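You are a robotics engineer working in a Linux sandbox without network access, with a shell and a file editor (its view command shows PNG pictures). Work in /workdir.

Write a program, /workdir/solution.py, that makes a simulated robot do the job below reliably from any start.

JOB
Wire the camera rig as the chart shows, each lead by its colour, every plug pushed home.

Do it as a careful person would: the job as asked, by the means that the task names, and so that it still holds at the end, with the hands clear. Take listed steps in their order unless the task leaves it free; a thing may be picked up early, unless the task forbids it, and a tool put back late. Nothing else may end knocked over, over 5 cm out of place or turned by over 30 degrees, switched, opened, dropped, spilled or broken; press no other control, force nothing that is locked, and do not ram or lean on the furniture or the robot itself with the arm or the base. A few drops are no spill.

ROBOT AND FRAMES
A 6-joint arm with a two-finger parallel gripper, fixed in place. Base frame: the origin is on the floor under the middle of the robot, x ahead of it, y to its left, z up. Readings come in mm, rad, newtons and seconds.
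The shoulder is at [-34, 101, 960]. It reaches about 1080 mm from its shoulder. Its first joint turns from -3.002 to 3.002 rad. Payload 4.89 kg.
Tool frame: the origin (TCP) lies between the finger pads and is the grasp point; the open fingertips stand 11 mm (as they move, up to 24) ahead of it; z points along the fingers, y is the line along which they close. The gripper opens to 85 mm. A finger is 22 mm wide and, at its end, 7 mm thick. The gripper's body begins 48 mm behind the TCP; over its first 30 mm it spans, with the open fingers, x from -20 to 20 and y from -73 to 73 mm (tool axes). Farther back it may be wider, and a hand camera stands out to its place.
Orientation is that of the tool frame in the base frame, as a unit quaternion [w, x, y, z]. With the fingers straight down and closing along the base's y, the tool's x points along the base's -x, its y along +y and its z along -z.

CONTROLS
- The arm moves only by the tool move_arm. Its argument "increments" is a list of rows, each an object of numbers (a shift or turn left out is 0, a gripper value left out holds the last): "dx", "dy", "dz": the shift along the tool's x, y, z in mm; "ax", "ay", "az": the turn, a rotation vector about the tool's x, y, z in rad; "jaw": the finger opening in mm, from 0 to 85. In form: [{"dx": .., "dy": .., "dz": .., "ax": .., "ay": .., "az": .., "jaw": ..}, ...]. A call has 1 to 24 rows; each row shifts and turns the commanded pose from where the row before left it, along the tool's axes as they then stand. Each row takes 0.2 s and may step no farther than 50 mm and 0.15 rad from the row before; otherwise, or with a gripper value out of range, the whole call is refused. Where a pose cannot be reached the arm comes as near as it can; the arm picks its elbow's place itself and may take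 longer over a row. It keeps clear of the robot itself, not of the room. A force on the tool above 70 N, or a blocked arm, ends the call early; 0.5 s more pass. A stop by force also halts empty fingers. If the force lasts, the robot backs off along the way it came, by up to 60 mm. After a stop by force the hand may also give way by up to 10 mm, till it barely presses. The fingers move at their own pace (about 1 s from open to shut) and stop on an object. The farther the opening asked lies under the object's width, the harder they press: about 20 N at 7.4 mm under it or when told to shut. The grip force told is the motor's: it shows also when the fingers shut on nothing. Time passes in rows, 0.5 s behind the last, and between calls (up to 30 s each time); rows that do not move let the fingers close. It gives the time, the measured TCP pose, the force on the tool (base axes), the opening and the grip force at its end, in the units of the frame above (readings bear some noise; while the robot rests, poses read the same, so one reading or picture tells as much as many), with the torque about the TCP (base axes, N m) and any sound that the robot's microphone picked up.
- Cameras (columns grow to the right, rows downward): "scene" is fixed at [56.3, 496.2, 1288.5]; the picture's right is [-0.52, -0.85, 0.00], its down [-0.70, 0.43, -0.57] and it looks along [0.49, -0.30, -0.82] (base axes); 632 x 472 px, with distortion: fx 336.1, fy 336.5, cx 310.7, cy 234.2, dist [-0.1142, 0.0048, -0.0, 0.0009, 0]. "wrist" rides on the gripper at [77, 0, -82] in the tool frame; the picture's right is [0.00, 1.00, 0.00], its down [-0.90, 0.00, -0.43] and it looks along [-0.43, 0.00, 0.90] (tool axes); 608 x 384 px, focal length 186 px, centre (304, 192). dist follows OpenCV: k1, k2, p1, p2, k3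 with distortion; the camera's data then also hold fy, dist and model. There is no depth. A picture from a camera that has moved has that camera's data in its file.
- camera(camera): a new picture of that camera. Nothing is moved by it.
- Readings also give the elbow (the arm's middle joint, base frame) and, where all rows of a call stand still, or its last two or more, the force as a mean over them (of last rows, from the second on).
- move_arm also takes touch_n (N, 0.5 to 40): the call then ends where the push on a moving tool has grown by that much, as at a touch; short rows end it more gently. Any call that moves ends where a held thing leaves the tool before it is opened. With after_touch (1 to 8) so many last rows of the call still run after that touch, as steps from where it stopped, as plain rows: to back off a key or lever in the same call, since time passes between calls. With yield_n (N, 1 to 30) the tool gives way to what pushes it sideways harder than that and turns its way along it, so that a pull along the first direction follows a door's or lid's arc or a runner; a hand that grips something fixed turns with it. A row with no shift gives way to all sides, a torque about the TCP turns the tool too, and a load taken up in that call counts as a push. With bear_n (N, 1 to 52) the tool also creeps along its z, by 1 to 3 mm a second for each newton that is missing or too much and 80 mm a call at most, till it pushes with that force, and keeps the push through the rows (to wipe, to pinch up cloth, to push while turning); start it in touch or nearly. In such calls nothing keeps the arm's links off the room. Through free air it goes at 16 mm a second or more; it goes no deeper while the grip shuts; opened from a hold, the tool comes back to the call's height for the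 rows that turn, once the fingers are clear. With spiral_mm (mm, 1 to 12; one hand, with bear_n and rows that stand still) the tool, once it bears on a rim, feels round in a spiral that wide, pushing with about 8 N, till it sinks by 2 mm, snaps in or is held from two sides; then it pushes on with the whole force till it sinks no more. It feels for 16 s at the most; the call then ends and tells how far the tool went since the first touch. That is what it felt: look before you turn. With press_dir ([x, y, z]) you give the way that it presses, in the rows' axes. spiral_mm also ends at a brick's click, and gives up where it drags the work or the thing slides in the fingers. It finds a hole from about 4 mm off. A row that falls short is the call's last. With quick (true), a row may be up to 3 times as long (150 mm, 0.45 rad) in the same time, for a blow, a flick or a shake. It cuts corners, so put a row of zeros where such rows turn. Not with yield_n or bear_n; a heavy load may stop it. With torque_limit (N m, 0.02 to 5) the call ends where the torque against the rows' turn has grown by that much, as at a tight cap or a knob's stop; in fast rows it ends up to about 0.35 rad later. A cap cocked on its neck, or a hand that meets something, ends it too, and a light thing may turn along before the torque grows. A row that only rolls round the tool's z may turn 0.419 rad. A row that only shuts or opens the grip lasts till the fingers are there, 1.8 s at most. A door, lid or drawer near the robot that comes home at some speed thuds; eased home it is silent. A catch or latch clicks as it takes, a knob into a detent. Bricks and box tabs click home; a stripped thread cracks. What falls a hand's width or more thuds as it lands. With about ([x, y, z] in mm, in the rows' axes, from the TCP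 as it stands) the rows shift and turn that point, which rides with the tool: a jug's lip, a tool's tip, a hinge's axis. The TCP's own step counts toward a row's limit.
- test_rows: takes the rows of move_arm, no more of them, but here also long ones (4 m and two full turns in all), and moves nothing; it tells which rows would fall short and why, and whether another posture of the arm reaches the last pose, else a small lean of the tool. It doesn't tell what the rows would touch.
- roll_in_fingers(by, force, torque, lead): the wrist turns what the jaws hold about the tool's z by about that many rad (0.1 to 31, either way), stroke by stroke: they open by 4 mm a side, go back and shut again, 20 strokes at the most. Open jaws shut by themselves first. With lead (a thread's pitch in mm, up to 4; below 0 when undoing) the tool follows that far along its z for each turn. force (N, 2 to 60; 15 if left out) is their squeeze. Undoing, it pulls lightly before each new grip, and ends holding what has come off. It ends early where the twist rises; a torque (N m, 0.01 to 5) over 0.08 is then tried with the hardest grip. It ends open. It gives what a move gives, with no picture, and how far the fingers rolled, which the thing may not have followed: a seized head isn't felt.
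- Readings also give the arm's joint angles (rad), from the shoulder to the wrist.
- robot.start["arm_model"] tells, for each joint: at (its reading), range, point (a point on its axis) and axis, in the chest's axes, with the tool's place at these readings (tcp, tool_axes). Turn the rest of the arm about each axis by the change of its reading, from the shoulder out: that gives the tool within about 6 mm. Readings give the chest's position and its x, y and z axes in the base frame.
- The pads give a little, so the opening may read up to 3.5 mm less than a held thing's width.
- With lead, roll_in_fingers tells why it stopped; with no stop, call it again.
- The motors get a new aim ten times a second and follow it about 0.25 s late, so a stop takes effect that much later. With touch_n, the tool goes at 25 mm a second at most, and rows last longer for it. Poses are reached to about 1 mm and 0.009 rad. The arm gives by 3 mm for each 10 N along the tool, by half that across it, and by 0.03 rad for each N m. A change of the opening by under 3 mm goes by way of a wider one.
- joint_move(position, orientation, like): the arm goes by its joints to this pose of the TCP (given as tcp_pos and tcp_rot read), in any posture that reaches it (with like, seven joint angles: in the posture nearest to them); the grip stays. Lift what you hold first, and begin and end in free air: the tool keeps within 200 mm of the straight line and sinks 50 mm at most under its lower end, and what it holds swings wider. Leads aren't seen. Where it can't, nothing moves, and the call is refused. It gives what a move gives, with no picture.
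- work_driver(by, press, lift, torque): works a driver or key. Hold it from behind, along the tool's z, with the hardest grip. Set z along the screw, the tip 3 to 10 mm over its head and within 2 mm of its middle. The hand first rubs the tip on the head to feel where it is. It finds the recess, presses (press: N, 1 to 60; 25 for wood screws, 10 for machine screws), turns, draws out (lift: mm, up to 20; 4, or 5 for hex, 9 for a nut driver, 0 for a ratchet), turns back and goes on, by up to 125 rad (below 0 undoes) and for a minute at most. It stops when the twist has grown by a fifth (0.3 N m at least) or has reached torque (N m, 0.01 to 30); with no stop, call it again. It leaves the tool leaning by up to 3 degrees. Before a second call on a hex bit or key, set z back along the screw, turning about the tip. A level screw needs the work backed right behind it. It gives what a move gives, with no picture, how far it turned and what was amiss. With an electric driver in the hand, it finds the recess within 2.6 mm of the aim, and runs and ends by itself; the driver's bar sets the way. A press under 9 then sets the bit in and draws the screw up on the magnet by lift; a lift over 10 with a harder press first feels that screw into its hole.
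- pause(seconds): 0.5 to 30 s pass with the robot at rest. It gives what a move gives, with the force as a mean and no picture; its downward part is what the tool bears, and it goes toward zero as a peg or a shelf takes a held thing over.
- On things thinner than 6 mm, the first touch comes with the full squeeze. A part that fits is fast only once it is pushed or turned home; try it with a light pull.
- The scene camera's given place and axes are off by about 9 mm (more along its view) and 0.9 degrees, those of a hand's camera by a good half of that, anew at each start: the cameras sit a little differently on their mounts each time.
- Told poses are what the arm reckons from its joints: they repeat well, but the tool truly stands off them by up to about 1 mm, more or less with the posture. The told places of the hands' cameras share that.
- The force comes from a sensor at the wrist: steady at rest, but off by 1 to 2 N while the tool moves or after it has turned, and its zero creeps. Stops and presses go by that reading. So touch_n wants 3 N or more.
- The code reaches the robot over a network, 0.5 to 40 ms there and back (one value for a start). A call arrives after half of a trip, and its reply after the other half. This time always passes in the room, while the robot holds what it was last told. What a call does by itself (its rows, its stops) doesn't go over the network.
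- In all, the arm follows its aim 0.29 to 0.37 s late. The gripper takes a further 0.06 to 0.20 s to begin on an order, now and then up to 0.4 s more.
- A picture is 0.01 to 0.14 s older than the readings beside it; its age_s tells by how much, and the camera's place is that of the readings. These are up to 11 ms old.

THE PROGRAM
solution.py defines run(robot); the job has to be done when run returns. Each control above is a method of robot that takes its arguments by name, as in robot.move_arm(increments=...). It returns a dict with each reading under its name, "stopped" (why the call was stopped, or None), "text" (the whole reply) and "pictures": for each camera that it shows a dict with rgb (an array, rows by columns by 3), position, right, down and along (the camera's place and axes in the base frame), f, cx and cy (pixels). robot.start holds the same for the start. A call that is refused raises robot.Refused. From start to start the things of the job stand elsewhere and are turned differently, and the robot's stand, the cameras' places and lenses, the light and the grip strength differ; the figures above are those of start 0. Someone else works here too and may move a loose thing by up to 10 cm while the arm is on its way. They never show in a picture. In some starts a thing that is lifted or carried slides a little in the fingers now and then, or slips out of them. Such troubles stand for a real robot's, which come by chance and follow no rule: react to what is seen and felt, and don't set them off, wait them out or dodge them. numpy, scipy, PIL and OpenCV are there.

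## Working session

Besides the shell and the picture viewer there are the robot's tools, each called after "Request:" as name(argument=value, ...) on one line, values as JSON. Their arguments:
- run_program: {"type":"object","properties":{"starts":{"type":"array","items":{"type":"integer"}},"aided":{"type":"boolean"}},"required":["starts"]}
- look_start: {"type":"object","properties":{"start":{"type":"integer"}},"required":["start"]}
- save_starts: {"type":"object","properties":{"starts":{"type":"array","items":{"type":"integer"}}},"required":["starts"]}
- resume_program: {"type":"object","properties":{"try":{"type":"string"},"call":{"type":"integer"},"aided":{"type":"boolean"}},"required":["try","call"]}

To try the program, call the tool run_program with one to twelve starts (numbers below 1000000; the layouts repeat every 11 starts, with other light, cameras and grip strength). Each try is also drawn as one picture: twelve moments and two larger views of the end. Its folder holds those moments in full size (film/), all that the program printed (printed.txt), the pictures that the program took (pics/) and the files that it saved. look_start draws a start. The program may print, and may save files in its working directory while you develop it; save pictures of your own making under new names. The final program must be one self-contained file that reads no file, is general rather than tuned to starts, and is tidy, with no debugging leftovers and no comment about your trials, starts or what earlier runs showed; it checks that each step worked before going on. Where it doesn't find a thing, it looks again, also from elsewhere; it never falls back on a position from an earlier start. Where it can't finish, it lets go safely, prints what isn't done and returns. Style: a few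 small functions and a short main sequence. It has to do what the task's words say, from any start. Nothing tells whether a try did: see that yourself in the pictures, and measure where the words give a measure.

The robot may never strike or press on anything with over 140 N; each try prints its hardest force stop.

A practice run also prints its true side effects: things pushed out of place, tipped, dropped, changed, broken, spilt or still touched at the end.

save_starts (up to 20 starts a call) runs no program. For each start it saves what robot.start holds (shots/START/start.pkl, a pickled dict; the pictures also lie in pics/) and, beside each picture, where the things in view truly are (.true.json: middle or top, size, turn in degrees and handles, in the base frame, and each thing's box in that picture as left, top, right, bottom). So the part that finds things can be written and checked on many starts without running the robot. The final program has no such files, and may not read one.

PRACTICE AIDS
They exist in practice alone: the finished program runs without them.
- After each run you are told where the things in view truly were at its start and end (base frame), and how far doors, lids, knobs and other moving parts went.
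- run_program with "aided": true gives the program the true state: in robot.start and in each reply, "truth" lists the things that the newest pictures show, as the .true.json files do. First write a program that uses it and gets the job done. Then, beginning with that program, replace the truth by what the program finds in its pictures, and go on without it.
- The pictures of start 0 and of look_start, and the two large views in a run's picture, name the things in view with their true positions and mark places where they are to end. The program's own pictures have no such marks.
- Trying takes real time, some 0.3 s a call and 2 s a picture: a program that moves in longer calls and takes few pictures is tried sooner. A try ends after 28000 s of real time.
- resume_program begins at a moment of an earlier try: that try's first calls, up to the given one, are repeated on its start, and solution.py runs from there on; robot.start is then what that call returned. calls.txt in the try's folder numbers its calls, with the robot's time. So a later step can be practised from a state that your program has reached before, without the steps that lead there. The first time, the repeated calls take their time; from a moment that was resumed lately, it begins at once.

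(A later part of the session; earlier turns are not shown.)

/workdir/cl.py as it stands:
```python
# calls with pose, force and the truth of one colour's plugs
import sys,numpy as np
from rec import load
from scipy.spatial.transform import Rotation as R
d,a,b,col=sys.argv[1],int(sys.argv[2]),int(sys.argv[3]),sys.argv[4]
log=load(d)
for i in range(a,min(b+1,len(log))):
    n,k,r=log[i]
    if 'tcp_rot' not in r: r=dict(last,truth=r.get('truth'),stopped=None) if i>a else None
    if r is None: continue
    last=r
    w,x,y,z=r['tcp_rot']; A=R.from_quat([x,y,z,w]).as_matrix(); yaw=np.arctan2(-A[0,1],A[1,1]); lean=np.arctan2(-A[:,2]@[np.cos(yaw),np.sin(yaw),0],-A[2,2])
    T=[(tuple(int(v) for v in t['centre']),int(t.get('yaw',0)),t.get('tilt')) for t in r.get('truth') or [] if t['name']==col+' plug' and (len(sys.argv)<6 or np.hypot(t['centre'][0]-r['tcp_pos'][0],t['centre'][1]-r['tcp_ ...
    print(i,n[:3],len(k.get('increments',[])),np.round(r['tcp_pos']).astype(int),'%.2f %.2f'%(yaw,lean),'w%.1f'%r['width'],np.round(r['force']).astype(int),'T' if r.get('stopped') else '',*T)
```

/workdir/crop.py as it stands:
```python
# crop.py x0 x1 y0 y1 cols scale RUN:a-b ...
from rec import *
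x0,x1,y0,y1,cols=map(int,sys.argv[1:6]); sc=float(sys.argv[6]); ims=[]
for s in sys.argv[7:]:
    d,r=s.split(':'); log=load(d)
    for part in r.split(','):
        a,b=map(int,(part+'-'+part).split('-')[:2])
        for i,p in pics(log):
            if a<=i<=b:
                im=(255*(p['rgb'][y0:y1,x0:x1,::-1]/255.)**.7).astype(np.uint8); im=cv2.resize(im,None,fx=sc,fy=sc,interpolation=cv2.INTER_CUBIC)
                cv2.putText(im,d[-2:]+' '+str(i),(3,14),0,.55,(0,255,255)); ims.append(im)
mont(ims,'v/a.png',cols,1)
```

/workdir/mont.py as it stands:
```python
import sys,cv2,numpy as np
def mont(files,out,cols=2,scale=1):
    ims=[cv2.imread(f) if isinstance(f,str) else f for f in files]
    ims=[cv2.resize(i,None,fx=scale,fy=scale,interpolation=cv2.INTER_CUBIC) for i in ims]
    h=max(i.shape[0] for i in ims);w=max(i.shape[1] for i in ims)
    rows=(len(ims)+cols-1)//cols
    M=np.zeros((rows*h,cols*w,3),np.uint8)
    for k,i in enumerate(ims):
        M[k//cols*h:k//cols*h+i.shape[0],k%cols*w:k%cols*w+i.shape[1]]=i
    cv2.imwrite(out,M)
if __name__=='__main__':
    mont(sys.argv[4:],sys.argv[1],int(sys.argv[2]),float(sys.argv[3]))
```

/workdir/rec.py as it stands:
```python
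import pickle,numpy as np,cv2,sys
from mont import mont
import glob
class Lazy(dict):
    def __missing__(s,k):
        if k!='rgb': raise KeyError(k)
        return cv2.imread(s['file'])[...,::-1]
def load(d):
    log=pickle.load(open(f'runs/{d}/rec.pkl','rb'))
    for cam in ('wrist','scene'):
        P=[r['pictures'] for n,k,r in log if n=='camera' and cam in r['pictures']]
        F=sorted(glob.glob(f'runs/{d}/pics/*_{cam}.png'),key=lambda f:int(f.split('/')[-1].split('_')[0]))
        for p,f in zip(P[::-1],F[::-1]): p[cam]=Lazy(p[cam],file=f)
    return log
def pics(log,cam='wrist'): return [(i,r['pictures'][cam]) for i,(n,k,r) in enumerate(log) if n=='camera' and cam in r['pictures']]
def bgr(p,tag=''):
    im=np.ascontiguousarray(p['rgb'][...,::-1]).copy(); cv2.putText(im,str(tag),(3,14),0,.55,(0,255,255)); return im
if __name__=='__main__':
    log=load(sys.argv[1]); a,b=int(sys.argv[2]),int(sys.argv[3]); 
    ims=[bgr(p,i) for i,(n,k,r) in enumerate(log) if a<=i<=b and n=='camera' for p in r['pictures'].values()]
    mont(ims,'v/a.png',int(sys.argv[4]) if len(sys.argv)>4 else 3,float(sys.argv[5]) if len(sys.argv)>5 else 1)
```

```bash
cd /workdir; python3 lg.py 014_start13 014_start16 014_start19 014_start20 | cut -c1-240
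```

```text
== 014_start13
36 n0 gr(623,327,746,-178,0,-4) L0.92 in1y-1.6OK
69 n1 gr(627,-162,747,-100,8,7) >787,291,-49,L1.05 a(9,2)
101 n1 gr(794,292,750,-17,-14,7) >R775,339,35,L0.8
128 n1 gr(770,324,750,24,-15,5) >R751,315,-28,L1.05 T
153 n1 gr(753,317,746,-11,2,6) L0.92 in10y1.6OK
185 n2 bl(716,-284,747,-177,0,-3) >691,-309,-177,L0.8 in0y-1.6OK
227 n3 bl(713,457,748,81,12,-6) c0.04/0.06 >823,399,81,L0.92 a(4,-1) in6y0.0OK |rig moved [612.5 22.1 781.7 -0.1] |cal [616.4 71.6 783.8 -0.1 7.8 2.4 5.4 -0. 0. 0. ] [7, 7, 6, 7, 5, 6] 
280 n4 re(734,-211,747,-174,-0,-2) >715,-237,-174,L0.8 T in5y-0.4OK
320 n5 re(691,-322,746,-99,1,7) L0.8 in9y-2.0OK
352 n6 or(694,364,747,-143,0,5) >667,315,-143,L0.8 T in4y-0.4OK
393 n7 or(690,-268,747,-99,1,7) L0.8 in11y0.4OK
426 n8 pu(598,503,747,151,0,-4) L1.05 in3y-0.4OK
459 n9 pu(647,-216,747,-91,8,7) L0.8 in8y-2.0OK
491 n10 ye(579,-395,747,156,0,-4) L0.92 in2y0.0OK
523 n11 ye(684,-156,753,-136,26,14) >643,-189,-101,L0.8 T a(-10,1) a(-10,3) a(-5,1) T a(2,0) sq? in7y-1.6FAIL d6.9 s6.1 |[564] STOP stopped in row 3: the force on the tool passed its limit at in7y-1.6FAIL d13.5 s2.9 in7y-1.6FAIL d15.7 s1.2 
587 n10 bl(737,389,749,177,4,2) c0.03/0.01 >667,411,160,L0.92 a(-4,1) T a(-6,-2) a(-7,0) a(-7,-1) a(-6,-1) |no grip [-1. 0.6 -0.3 -0. 0. ] 17.9 SHORT SHORT SHORT SHORT SHORT SHORT SHORT SHORT SHORT SHORT SHORT
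637 n10 bl(695,404,749,174,0,26) c0.02/0.01 >667,423,156,L0.92 a(-5,1) T a(-5,-1) a(-5,-0) a(-6,0) a(-7,-0) |no grip [-0.3 0.2 -0.5 0. 0. ] 17.9 SHORT SHORT SHORT SHORT SHORT SHORT
682 n10 |start over yellow |[685] HEARD pop in2y0.0OK
709 n10 ye(582,-153,747,-179,1,-0) L1.05 in7y-2.0OK
742 n11 bl(698,362,750,-173,2,27) c0.03/0.01 >643,363,170,L0.92 a(-2,1) T a(3,-0) in6y0.0OK
782 n12 |All six leads are connected.
== 014_start16
36 n0 pu(523,452,748,166,-0,-2) L1.05 |[47] HEARD thud in3y0.4OK
68 n1 pu(540,380,751,120,15,2) c0.05/0.00 >557,413,120,L0.8 T |no grip [0.1 0.1 9.4 0. 0. ] 22.8
91 n1 |start over purple |[94] HEARD pop in3y-0.4OK
118 n1 pu(598,-179,748,-97,8,7) L0.92 in8y-2.0OK
150 n2 bl(699,-147,747,166,-0,-3) L0.92 in0y-1.6FAIL d8.4 s8.1 in0y-1.6OK
189 n3 bl(579,540,750,87,12,-10) >545,569,87,L0.92 T a(-5,-0) in6y-1.6OK
231 n4 gr(615,450,747,132,1,-9) >677,449,132,L0.8 a(4,-3) a(8,1) a(10,-1) a(9,-1) |no grip [ 0.7 -0.8 0.1 0. -0. ] 18.0
271 n4 gr(660,476,747,109,1,-8) >677,461,109,L0.8 T in1y1.6OK
312 n5 gr(683,424,747,105,2,-8) >701,449,105,L0.8 a(-11,-1) a(-5,-1) sq? in10y1.6OK
357 n6 ye(548,-258,747,-155,-0,-1) L1.05 in2y0.0OK
390 n7 ye(691,398,756,79,32,-9) >641,425,44,L0.8 T a(3,1) a(4,-1) sq? in7y2.0FAIL d10.5 s6.4 in7y2.0OK
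435 n8 re(575,-78,747,-156,1,0) L0.8 in5y0.8OK
470 n9 re(650,-203,748,-91,9,6) >629,-187,-91,L0.8 T in9y0.4FAIL d9.1 s7.4 in9y0.4FAIL d8.3 s2.4 in9y0.4FAIL d12.1 s3.9 sq? in9y0.4FAIL d13.4 s3.1 sq? in9y0.4FAIL d18.6 s5.2 in9y0.4FAIL d18.8 s0.3
534 n9 |start over red |[537] HEARD pop in5y0.8OK
562 n9 re(692,-164,747,167,-1,-1) L0.92 sq? in9y0.4FAIL d5.4 s5.7 in9y0.4FAIL d3.9 s2.1 in9y0.4OK
602 n10 or(594,512,747,-149,0,-0) >533,497,-149,L0.8 T a(-4,1) a(-3,2) sq? in4y1.6OK |[632] HEARD pop |not standing red 5
644 n10 or(649,-186,747,-72,1,2) L0.8 in11y0.0OK
677 n11 |start over red |[680] HEARD pop in5y0.8OK
704 n11 re(546,-183,750,-38,6,-19) >R557,-187,-89,L0.8 T
731 n11 re(560,-180,750,-52,6,-21) >557,-187,-52,L0.92 T a(-4,0) a(-2,1) sq? in9y1.2OK
773 n12 |All six leads are connected.
== 014_start19
36 n0 bl(710,-288,746,169,2,1) >667,-298,169,L0.8 T in0y1.6OK
77 n1 bl(632,442,746,110,1,-2) L0.92 in6y0.0OK
110 n2 ye(628,-358,746,-160,0,1) L1.05 in2y-0.4OK
142 n3 ye(740,-220,746,-85,2,3) c0.04/0.00 >595,-202,-85,L0.92 T a(7,-3) a(10,-2) a(13,-4) a(12,-4) |no grip [-0.3 0.1 -0.1 -0. 0. ] 18.9
182 n3 ye(586,-229,746,-125,-0,1) L0.92 in7y0.8OK
215 n4 or(619,328,746,178,0,2) L1.05 in4y-0.4OK
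248 n5 or(741,-281,746,-99,1,3) L0.8 sq? in11y-2.0FAIL d13.5 s14.4 in11y-2.0FAIL d14.5 s4.4 in11y-2.0FAIL d16.3 s2.7 sq? in11y-2.0FAIL d19.8 s11.6 in11y-2.0FAIL d18.7 s3.0 in11y-2.0FAIL d21.2 s2.3 sq? in11y-2.0FAIL d27.2 s7.6 in11y-2.0FAIL 
322 n5 or(676,-276,748,-124,2,8) L1.05 a(-7,-2) a(-7,-2) a(-3,-2) sq? in11y-2.0OK
362 n6 gr(753,319,746,-144,0,1) >679,290,-144,L0.8 a(-10,-1) sq? in1y-1.6OK
403 n7 gr(786,366,746,79,2,-9) c0.00/0.08 >691,410,79,L0.92 a(-7,2) a(-3,2) in10y-1.6OK
445 n8 re(669,-205,746,-168,1,1) L0.92 in5y0.0OK
479 n9 re(737,-302,746,-106,1,3) >739,-310,-106,L0.8 T in9y-2.0OK
519 n10 pu(715,478,746,96,0,-2) c0.03/0.02 c0.05/0.03 >691,458,96,L0.8 |no grip [-0.1 -0.2 3.6 0. 0. ] 22.8
540 n10 pu(740,491,746,104,0,-3) c0.02/0.00 c0.03/0.00 >775,494,104,L0.92 T |no grip [ 0.7 0.1 12.5 0. 0. ] 23.6
562 n10 |start over purple |cable [754.6 430.2 742. ] [754.7 430.2 742.5] 37.55892339220986 T |cable width 3.2 [-0.1 -0.4 -2.9]
587 n10 SHORT pu(773,466,748,-43,1,-22) c0.02/0.03 >751,446,-43,L1.05 T |no grip [0.1 0.4 9.5 0. 0. ] 23.1
610 n10 SHORT pu(776,490,748,-157,-2,-6)f0.80 c0.11/0.07 >703,434,152,L0.8 a(-4,-1) T |no grip [ 0.6 -0.1 11.1 0. 0. ] 22.8
635 n10 pu(771,485,752,88,-7,-3)f0.67 c0.20/0.27 c0.23/0.31 |shift False SHORT
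651 n10 |start over purple |cable [680.7 518.6 742. ] [675. 505.6 766.6] 61.65903755568252 |cable width 2.7 [-0.2 0.7 -8.3]
676 n10 pu(820,512,746,26,-2,-3) |shift None
691 n10 pu(736,463,741,-46,-26,6) c0.00/0.03 >751,398,-46,L1.05 a(-4,-0) a(6,-1) T a(12,-4)
721 n10 pu(744,391,748,-100,0,-17) >763,386,-83,L0.8 T a(-4,-2) a(-3,-1) in3y0.0OK
763 n11 pu(726,-235,752,-103,26,-8) >703,-238,-103,L0.8 a(-0,-2) T a(-19,-1) a(-18,-2) a(-19,-2) T a(-13,-0) |no grip [ -2.4 -12.8 0.8 0. -0. ] 17.7
804 n11 pu(728,-173,755,-123,30,-28) >691,-202,-106,L0.8 T a(-6,-2) a(-5,-2) a(-5,-2) a(-7,-2) |no grip [ 0. -0.3 -0.9 0. -0. ] 16.8
846 n11 pu(707,-166,752,-123,22,-44)f0.53
861 n11 pu(706,-166,751,-123,25,12)f0.73 >667,-202,-123,L0.8 T a(-14,0) a(-14,-2) T a(-13,-2) T a(-5,-0) |no grip [ -6. -12.5 1.4 0. -0. ] 16.8
903 n11 pu(690,-165,751,-139,23,1) >631,-190,-139,L0.8 T a(-22,0) T a(-18,-2) T a(-3,1) T
950 n11 pu(758,301,746,100,1,4) >727,314,99,L0.8 T in8y-1.2OK
992 n12 |All six leads are connected.
== 014_start20
36 n0 gr(646,318,747,-177,0,10) c0.00/0.12 L0.92 in1y1.6OK
68 n1 gr(725,396,747,62,2,-5) c0.01/0.04 L0.92 a(0,2) in10y0.0OK
101 n2 or(553,383,746,178,0,-2) L1.05 in4y0.4OK
133 n3 or(648,292,748,101,6,-3) >545,279,67,L1.05 T a(4,3) a(7,2) sq? in11y2.0FAIL d8.6 s10.7 in11y2.0FAIL d9.9 s5.3 in11y2.0OK
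183 n4 bl(549,-227,747,-167,1,-1) L1.05 in0y-1.6OK
217 n5 bl(723,373,747,62,1,-2) >725,375,44,L0.92 in6y1.6OK
257 n6 re(731,-219,747,179,0,-0) >701,-237,179,L0.8 T in5y0.4OK
297 n7 re(625,-291,747,-114,1,2) L0.8 in9y-2.0OK
329 n8 ye(747,-339,747,-166,0,1) >749,-321,-149,L0.8 T a(5,-2) a(4,-1) in2y0.4OK
370 n9 ye(691,364,747,106,1,-5) >689,363,89,L0.8 a(6,4) a(8,2) a(6,2) in7y2.0OK
414 n10 pu(638,532,747,-148,1,1) >557,471,-148,L0.8 a(-8,-1) a(-4,-1) a(-4,-1) a(-2,-1) in3y0.0OK
463 n11 pu(660,-270,747,-85,1,3) >641,-249,-85,L0.8 T a(2,0) sq? in8y-2.0OK
503 n12 |All six leads are connected.
```

```bash
cd /workdir; cat > tr2.py <<'E'
# history of plugs that end, or ever rest, above their seat after having been home
import sys,numpy as np
from rec import load
for d in sys.argv[1:]:
    log=load(d); hist={}
    for i,(n,k,r) in enumerate(log):
        for t in r.get('truth') or []:
            if 'plug' in t['name'] and 'foot_top_z' in t:
                c=t['centre']; f=t['foot_top_z']
                if 785<c[2]<835 and f[1]-f[0]>36:
                    hist.setdefault((t['name'][:-5],'dev' if c[2]>810 else 'hub'),[]).append((i,f[0],t['tilt']))
    print('==',d,' snaps',[i for i,(n,k,r) in enumerate(log) if 'snap' in str(r.get('heard'))],'pops',[i for i,(n,k,r) in enumerate(log) if 'pop' in str(r.get('heard'))])
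    for (c,e),h in hist.items():
        home={'hub':784,'dev':804.2}[e]-{'red':10,'blue':9,'green':9}.get(c,14)
        first=next((j for j,x in enumerate(h) if x[1]<home+.9),0)
        if any(home+.9<x[1]<home+12 for x in h[first:]):
            out=[]
            for x in h:
                if not out or out[-1][1]!=x[1] or abs(out[-1][2]-x[2])>2: out.append(x)
            print('  ',c,e,[(a,round(b-home),t) for a,b,t in out])
E
python3 tr2.py 014_start{13,14,16,17,19,20,21}
```

```text
== 014_start13  snaps [55, 171, 213, 254, 306, 338, 379, 412, 445, 477, 509, 695, 728, 768] pops [569, 685]
   green dev [(53, 0, 1), (170, 11, 1), (171, 0, 1)]
   blue dev [(211, 1, 1), (253, 10, 1), (254, 0, 2), (568, 0, 8), (767, 9, 0), (768, 0, 2)]
== 014_start14  snaps [72, 117, 155, 197, 230, 264, 297, 329, 371, 403, 436, 468] pops []
   blue dev [(153, 1, 0), (196, 10, 1), (197, 0, 2)]
== 014_start16  snaps [54, 104, 136, 175, 217, 298, 343, 376, 421, 456, 548, 588, 630, 663, 690, 759] pops [94, 537, 632, 680]
   blue dev [(169, -1, 23), (216, 9, 1), (217, 0, 3), (420, 0, 0)]
   blue hub [(170, 7, 23), (171, 0, 19), (172, 1, 15), (175, 0, 1)]
   green dev [(296, 1, 1), (342, 9, 1), (343, 1, 5), (344, 0, 8), (512, 1, 10), (521, 1, 7), (580, 1, 4), (626, 2, 3), (681, 2, 0), (761, 1, 5)]
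== 014_start17  snaps [54, 178, 227, 260, 300, 332, 372, 414, 464, 506, 550, 584, 625] pops [169]
   green dev [(52, 1, 0), (169, 4, 1), (176, -1, 2), (226, 11, 1), (227, 0, 2)]
   green hub [(53, 9, 0), (54, 0, 2), (177, 8, 2), (178, 0, 0)]
   blue dev [(412, 1, 0), (463, 11, 1), (464, 0, 4)]
== 014_start19  snaps [63, 96, 128, 201, 234, 348, 389, 431, 465, 505, 749, 978] pops []
   purple dev [(659, 16, 11), (661, 1, 13), (747, 5, 1), (977, 14, 4), (978, 0, 0)]
== 014_start20  snaps [54, 87, 119, 169, 203, 243, 283, 315, 356, 400, 449, 489] pops []
   orange dev [(117, 7, 0), (118, -4, 0), (160, 13, 4), (161, 2, 4), (162, 3, 1), (165, 2, 4)]
== 014_start21  snaps [80, 121, 153, 195, 235, 267, 309, 342, 374, 414, 508, 555] pops []
   blue dev [(307, 1, 3), (341, 8, 7), (342, 0, 3), (549, 0, 0)]
```

```bash
cd /workdir; cat > sq.py <<'E'
# the picture at the socket for each insertion whose first push failed (or given calls)
from rec import *
ims=[]
for a in sys.argv[1:]:
    d,r=a.split(':'); log=load(d)
    for c in map(int,r.split(',')):
        i,p=[x for x in pics(log) if x[0]<=c][-1]
        im=(255*(p['rgb'][90:260,204:404,::-1]/255.)**.7).astype(np.uint8); im=cv2.resize(im,None,fx=2.4,fy=2.4,interpolation=cv2.INTER_CUBIC)
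        cv2.putText(im,d[-2:]+' '+str(i),(3,14),0,.55,(0,255,255)); ims.append(im)
mont(ims,'v/a.png',4,1)
E
python3 - <<'E'
from rec import load
for s in (13,16,19,20):
    l=load(f'014_start{s}')
    print(s,[(i,'S' if 'snap' in str(r.get('heard')) else '-') for i,(n,k,r) in enumerate(l) if 'spiral_mm' in k and not ('snap' in str(r.get('heard')) and 0)])
E
```

```text
13 [(55, 'S'), (171, 'S'), (213, 'S'), (254, 'S'), (306, 'S'), (338, 'S'), (379, 'S'), (412, 'S'), (445, 'S'), (477, 'S'), (509, 'S'), (560, '-'), (564, '-'), (568, '-'), (695, 'S'), (728, 'S'), (768, 'S')]
16 [(54, 'S'), (104, 'S'), (136, 'S'), (171, '-'), (175, 'S'), (217, 'S'), (298, 'S'), (343, 'S'), (376, 'S'), (417, '-'), (421, 'S'), (456, 'S'), (497, '-'), (501, '-'), (505, '-'), (511, '-'), (517, '-'), (521, '-'), (548, 'S'), (580, '-'), (584, '-'), (588, 'S'), (630, 'S'), (663, 'S'), (690, 'S'), (759, 'S')]
19 [(63, 'S'), (96, 'S'), (128, 'S'), (201, 'S'), (234, 'S'), (266, '-'), (270, '-'), (274, '-'), (280, '-'), (284, '-'), (288, '-'), (294, '-'), (298, '-'), (302, '-'), (348, 'S'), (389, 'S'), (431, 'S'), (465, 'S'), (505, 'S'), (749, 'S'), (978, 'S')]
20 [(54, 'S'), (87, 'S'), (119, 'S'), (161, '-'), (165, '-'), (169, 'S'), (203, 'S'), (243, 'S'), (283, 'S'), (315, 'S'), (356, 'S'), (400, 'S'), (449, 'S'), (489, 'S')]
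```

```bash
cd /workdir; python3 sq.py 014_start13:560 014_start16:343,417,497,511,580,630,759 014_start19:266,280,348 014_start20:161
```

```text
(no output)
```

View /workdir/v/a.png

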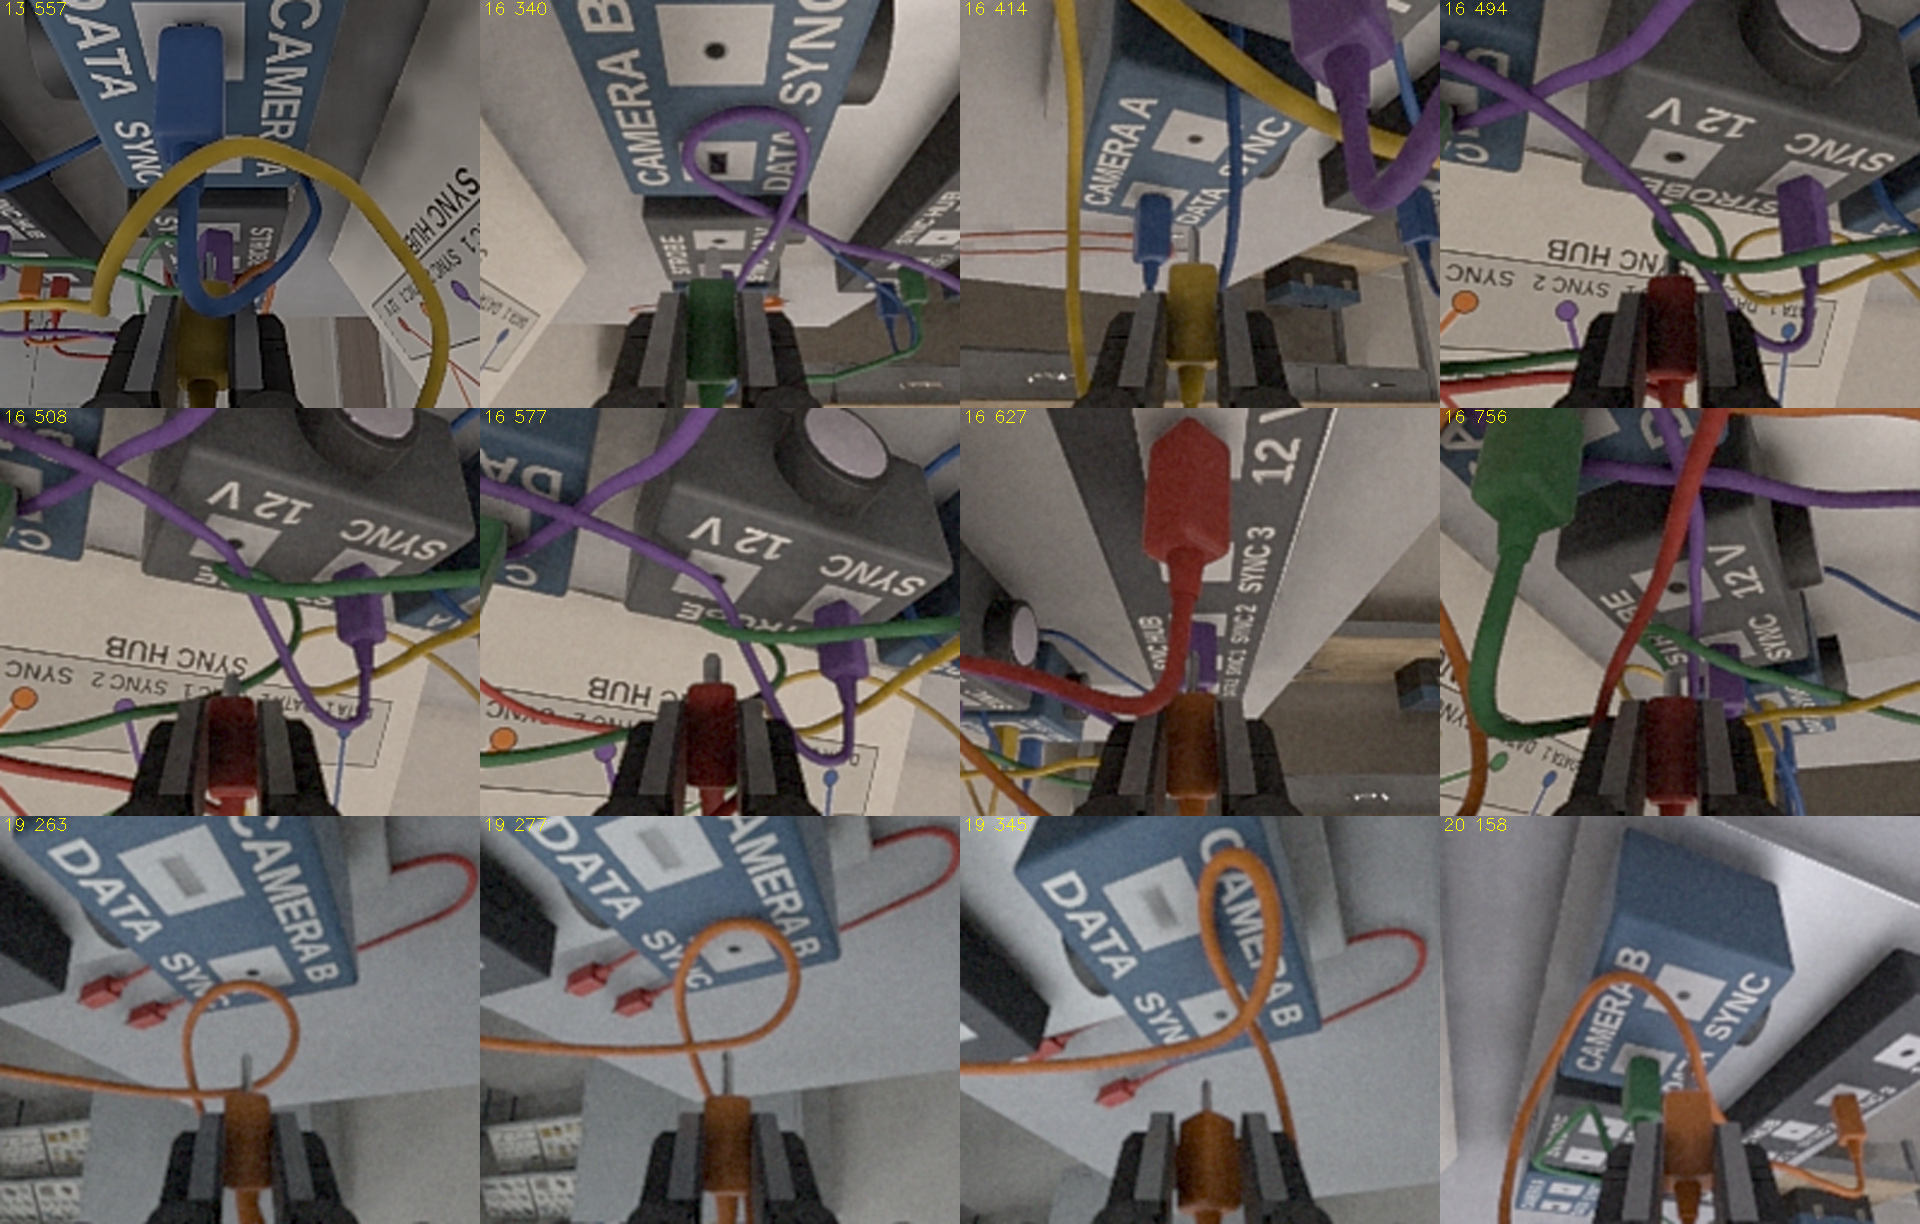

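```bash
cd /workdir; python3 cl.py 014_start13 596 614 blue 80 | cut -c1-120; echo; python3 cl.py 014_start16 243 260 green 50| cut -c1-120; echo; python3 cl.py 014_start19 153 171 yellow 60| cut -c1-120; echo; python3 cl.py 014_start19 774 792 purple 90| cut -c1-120; echo; python3 cl.py 014_start13 557 570 yellow 90 | cut -c1-120
```

```text
597 mov 10 [665 411 776] -0.35 0.09 w14.0 [-1  0  0]  ((664, 412, 758), -110, 111)
598 mov 3 [667 412 769] -0.35 0.09 w14.0 [0 0 1] T ((665, 413, 752), -110, 111)
599 mov 1 [666 411 769] -0.35 0.09 w17.9 [0 0 0]  ((666, 411, 749), -107, 88)
600 mov 15 [684 408 766] -0.35 0.94 w17.9 [-1  0 -1]  ((673, 411, 749), -105, 89)
601 cam 0 [684 408 766] -0.35 0.94 w17.9 [-1  0 -1]  ((673, 411, 749), -106, 89)
602 mov 2 [690 405 765] -0.35 0.94 w17.9 [-1  0  0]  ((680, 409, 749), -105, 89)
603 mov 1 [690 405 765] -0.35 0.94 w14.0 [-1  0  1]  ((680, 409, 748), -109, 87)
604 cam 0 [690 405 765] -0.35 0.94 w14.0 [-1  0  1]  ((680, 409, 748), -109, 87)
605 mov 1 [690 405 765] -0.35 0.94 w17.9 [-1 -1  0]  ((681, 409, 749), -106, 86)
606 mov 2 [697 403 766] -0.35 0.94 w17.9 [0 0 0]  ((687, 407, 750), -107, 86)
607 mov 1 [697 403 766] -0.35 0.94 w14.0 [1 0 0]  ((687, 407, 749), -109, 83)
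608 cam 0 [697 403 766] -0.35 0.94 w14.0 [1 0 0]  ((687, 407, 749), -109, 83)
609 mov 1 [697 403 766] -0.35 0.94 w17.9 [1 0 0]  ((687, 407, 750), -106, 81)
610 mov 2 [702 402 765] -0.35 0.93 w17.9 [0 0 0]  ((692, 406, 750), -106, 84)
611 mov 1 [702 402 765] -0.35 0.93 w14.0 [0 0 0]  ((693, 406, 750), -110, 79)
612 cam 0 [702 402 765] -0.35 0.93 w14.0 [0 0 0]  ((693, 406, 750), -110, 79)
613 mov 1 [702 402 765] -0.35 0.93 w17.9 [0 0 0]  ((693, 405, 750), -106, 82)
614 mov 1 [702 402 765] -0.35 0.93 w27.3 [-1  0  0]  ((694, 403, 749), -97, 90)

243 mov 1 [679 448 765] -0.84 0.01 w18.0 [0 0 0]  ((676, 451, 747), -130, 90)
244 mov 15 [688 437 769] -0.85 0.80 w18.0 [-2  1  1]  ((675, 456, 747), -160, 90)
245 cam 0 [688 437 769] -0.85 0.80 w18.0 [-2  1  1]  ((675, 456, 747), -162, 90)
246 mov 2 [687 442 767] -0.85 0.79 w18.0 [0 0 1]  ((674, 460, 747), 18, 90)
247 mov 1 [687 442 767] -0.84 0.79 w13.9 [0 0 0]  ((670, 460, 747), 176, 90)
248 cam 0 [687 442 767] -0.84 0.79 w13.9 [0 0 0]  ((670, 460, 747), 176, 90)
249 mov 1 [687 442 767] -0.84 0.79 w18.0 [ 0  0 -1]  ((672, 462, 748), -161, 90)
250 mov 2 [682 447 768] -0.84 0.79 w18.0 [1 0 0]  ((668, 467, 747), -162, 90)
251 mov 1 [681 448 767] -0.84 0.80 w13.9 [1 0 0]  ((664, 469, 747), 30, 90)
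252 cam 0 [681 448 767] -0.84 0.80 w13.9 [1 0 0]  ((664, 469, 747), 30, 90)
253 mov 1 [681 448 767] -0.84 0.80 w18.0 [1 0 0]  ((665, 469, 748), -160, 90)
254 mov 2 [676 455 768] -0.84 0.80 w18.0 [0 0 0]  ((662, 475, 747), -162, 90)
255 mov 1 [676 455 768] -0.84 0.80 w13.9 [ 0 -1  0]  ((658, 476, 747), 9, 89)
256 cam 0 [676 455 768] -0.84 0.80 w13.9 [ 0 -1  0]  ((658, 476, 747), 9, 89)
257 mov 1 [676 455 768] -0.84 0.80 w18.0 [ 0 -1  0]  ((660, 477, 748), -161, 90)
258 mov 1 [676 455 768] -0.84 0.80 w26.9 [0 0 0]  ((659, 477, 747), -146, 90)
259 mov 5 [687 442 840] -0.84 0.79 w26.9 [0 0 0]  ((659, 477, 747), -147, 90)
260 mov 14 [633 452 970] 0.00 0.15 w22.4 [ 2 -1  1]  ((659, 477, 747), -147, 90)

153 mov 3 [ 595 -201  766] 1.66 -0.00 w13.9 [1 0 1] T ((596, -206, 747), -175, 90)
154 mov 1 [ 594 -201  766] 1.66 -0.00 w17.2 [1 0 0]  ((594, -206, 748), 179, 89)
155 mov 15 [ 594 -186  766] 1.67 0.92 w17.2 [ 0  0 -1]  ((594, -211, 749), 168, 87)
156 cam 0 [ 594 -186  766] 1.67 0.92 w17.2 [ 0  0 -1]  ((594, -211, 749), 168, 87)
157 mov 2 [ 591 -193  765] 1.66 0.92 w17.2 [1 0 0]  ((591, -219, 748), 166, 87)
158 mov 1 [ 591 -193  765] 1.66 0.92 w13.9 [1 0 1]  ((594, -221, 747), -174, 90)
159 cam 0 [ 591 -193  765] 1.66 0.92 w13.9 [1 0 1]  ((594, -221, 747), -174, 90)
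160 mov 1 [ 591 -193  765] 1.66 0.92 w17.7 [1 0 1]  ((591, -223, 749), 163, 91)
161 mov 2 [ 590 -203  765] 1.66 0.92 w17.2 [0 0 0]  ((589, -232, 748), 162, 92)
162 mov 1 [ 590 -202  765] 1.66 0.92 w15.1 [0 0 0]  ((591, -235, 748), 174, 90)
163 cam 0 [ 590 -202  765] 1.66 0.92 w15.1 [0 0 0]  ((591, -235, 748), 174, 90)
164 mov 1 [ 590 -202  765] 1.66 0.92 w18.9 [0 0 0]  ((588, -233, 750), 162, 92)
165 mov 3 [ 587 -216  764] 1.66 0.92 w18.9 [0 0 0]  ((584, -242, 749), 156, 90)
166 mov 1 [ 587 -216  765] 1.66 0.92 w14.8 [0 0 1]  ((587, -247, 748), 175, 90)
167 cam 0 [ 587 -216  765] 1.66 0.92 w14.8 [0 0 1]  ((587, -247, 748), 175, 90)
168 mov 1 [ 587 -216  765] 1.66 0.92 w18.9 [0 0 0]  ((586, -242, 747), -115, 91)
169 mov 1 [ 587 -216  765] 1.66 0.92 w26.9 [0 0 0]  ((586, -235, 747), -125, 91)
170 mov 5 [ 586 -196  835] 1.66 0.92 w26.9 [ 0  0 -1]  ((587, -231, 747), -128, 91)
171 mov 20 [ 746 -251  968] 0.00 0.15 w22.8 [-1  2 -1] 

774 mov 3 [ 705 -230  766] 1.34 0.46 w13.9 [1 0 2] T ((703, -239, 751), 70, 93)
775 mov 1 [ 705 -230  766] 1.34 0.46 w17.2 [ 0 -1  1]  ((706, -228, 753), -131, 61)
776 mov 8 [ 706 -222  768] 1.34 0.80 w16.8 [ 0  0 -2]  ((708, -220, 748), -107, 82)
777 cam 0 [ 706 -222  768] 1.34 0.80 w16.8 [ 0  0 -2]  ((708, -220, 748), -107, 82)
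778 mov 4 [ 710 -203  766] 1.34 0.80 w17.2 [0 0 0]  ((712, -202, 749), -101, 82)
779 mov 1 [ 710 -203  766] 1.34 0.80 w13.9 [0 0 0]  ((711, -202, 748), -108, 83)
780 cam 0 [ 710 -203  766] 1.34 0.80 w13.9 [0 0 0]  ((711, -202, 748), -108, 83)
781 mov 1 [ 710 -203  765] 1.34 0.80 w17.2 [0 0 0]  ((712, -201, 748), -104, 84)
782 mov 4 [ 713 -186  766] 1.34 0.80 w17.2 [0 0 0]  ((714, -184, 749), -60, 82)
783 mov 1 [ 713 -186  766] 1.34 0.80 w13.9 [ 0 -1  0]  ((714, -183, 748), -111, 84)
784 cam 0 [ 713 -186  766] 1.34 0.80 w13.9 [ 0 -1  0]  ((714, -183, 748), -111, 84)
785 mov 1 [ 713 -186  766] 1.34 0.80 w17.2 [ 0 -1  0]  ((715, -180, 749), -35, 87)
786 mov 4 [ 713 -179  767] 1.34 0.80 w17.2 [0 1 0] T ((716, -170, 750), -31, 87)
787 mov 1 [ 713 -179  767] 1.34 0.80 w17.2 [0 1 0]  ((716, -170, 750), -31, 87)
788 mov 1 [ 713 -178  768] 1.34 0.80 w13.9 [0 0 2]  ((716, -170, 748), -103, 85)
789 cam 0 [ 713 -178  768] 1.34 0.80 w13.9 [0 0 2]  ((716, -170, 748), -103, 85)
790 mov 1 [ 713 -179  767] 1.34 0.80 w17.7 [-1  0  1]  ((718, -170, 749), -48, 86)
791 mov 1 [ 713 -179  767] 1.34 0.80 w26.9 [0 0 0]  ((721, -171, 750), -26, 88)
792 mov 5 [ 718 -161  840] 1.34 0.80 w26.9 [0 0 0]  ((729, -175, 754), -81, 59)

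558 mov 2 [754 176 859] -1.65 -0.78 w14.0 [-3  1  0]  ((753, 159, 843), 87, 19)
559 mov 4 [755 177 847] -1.65 -0.78 w14.0 [ 0 -1  1]  ((754, 160, 831), 87, 19)
560 mov 3 [754 183 838] -1.65 -0.85 w14.0 [0 0 2] T ((753, 164, 823), 86, 24)
561 mov 1 [754 183 838] -1.65 -0.85 w17.9 [0 0 0]  ((753, 152, 826), 88, 7)
562 mov 1 [754 183 841] -1.65 -0.85 w17.9 [ 0 -1  0]  ((753, 152, 826), 88, 7)
563 mov 1 [754 182 842] -1.65 -0.85 w2.0 [ 1 -1  0]  ((749, 151, 826), 99, 11)
564 mov 3 [756 181 831] -1.62 -0.75 w2.3 [ 0 -1  2] T ((732, 120, 807), 86, 77)
565 mov 1 [757 180 830] -1.62 -0.75 w4.7 [0 0 1]  ((732, 120, 807), 86, 78)
566 mov 1 [756 180 835] -1.62 -0.75 w4.7 [ 0  0 -1]  ((732, 120, 807), 86, 78)
567 mov 1 [756 180 835] -1.62 -0.75 w2.0 [ 0  0 -1]  ((732, 120, 807), 86, 78)
568 mov 3 [753 172 829] -1.61 -0.73 w2.3 [ 4 -2  6]  ((732, 120, 807), 86, 78)
569 mov 8 [754 176 907] -1.63 -0.75 w2.0 [ 0  0 -1]  ((741, 121, 783), -92, 90)
570 mov 1 [754 175 939] -1.63 -0.75 w2.0 [ 0  0 -2]  ((738, 121, 794), -120, 71)
```

```bash
cd /workdir; python3 crop.py 234 374 150 290 6 2.3 014_start13:597-612 014_start16:243-260 014_start19:153-171,774-792
```

```text
(no output)
```

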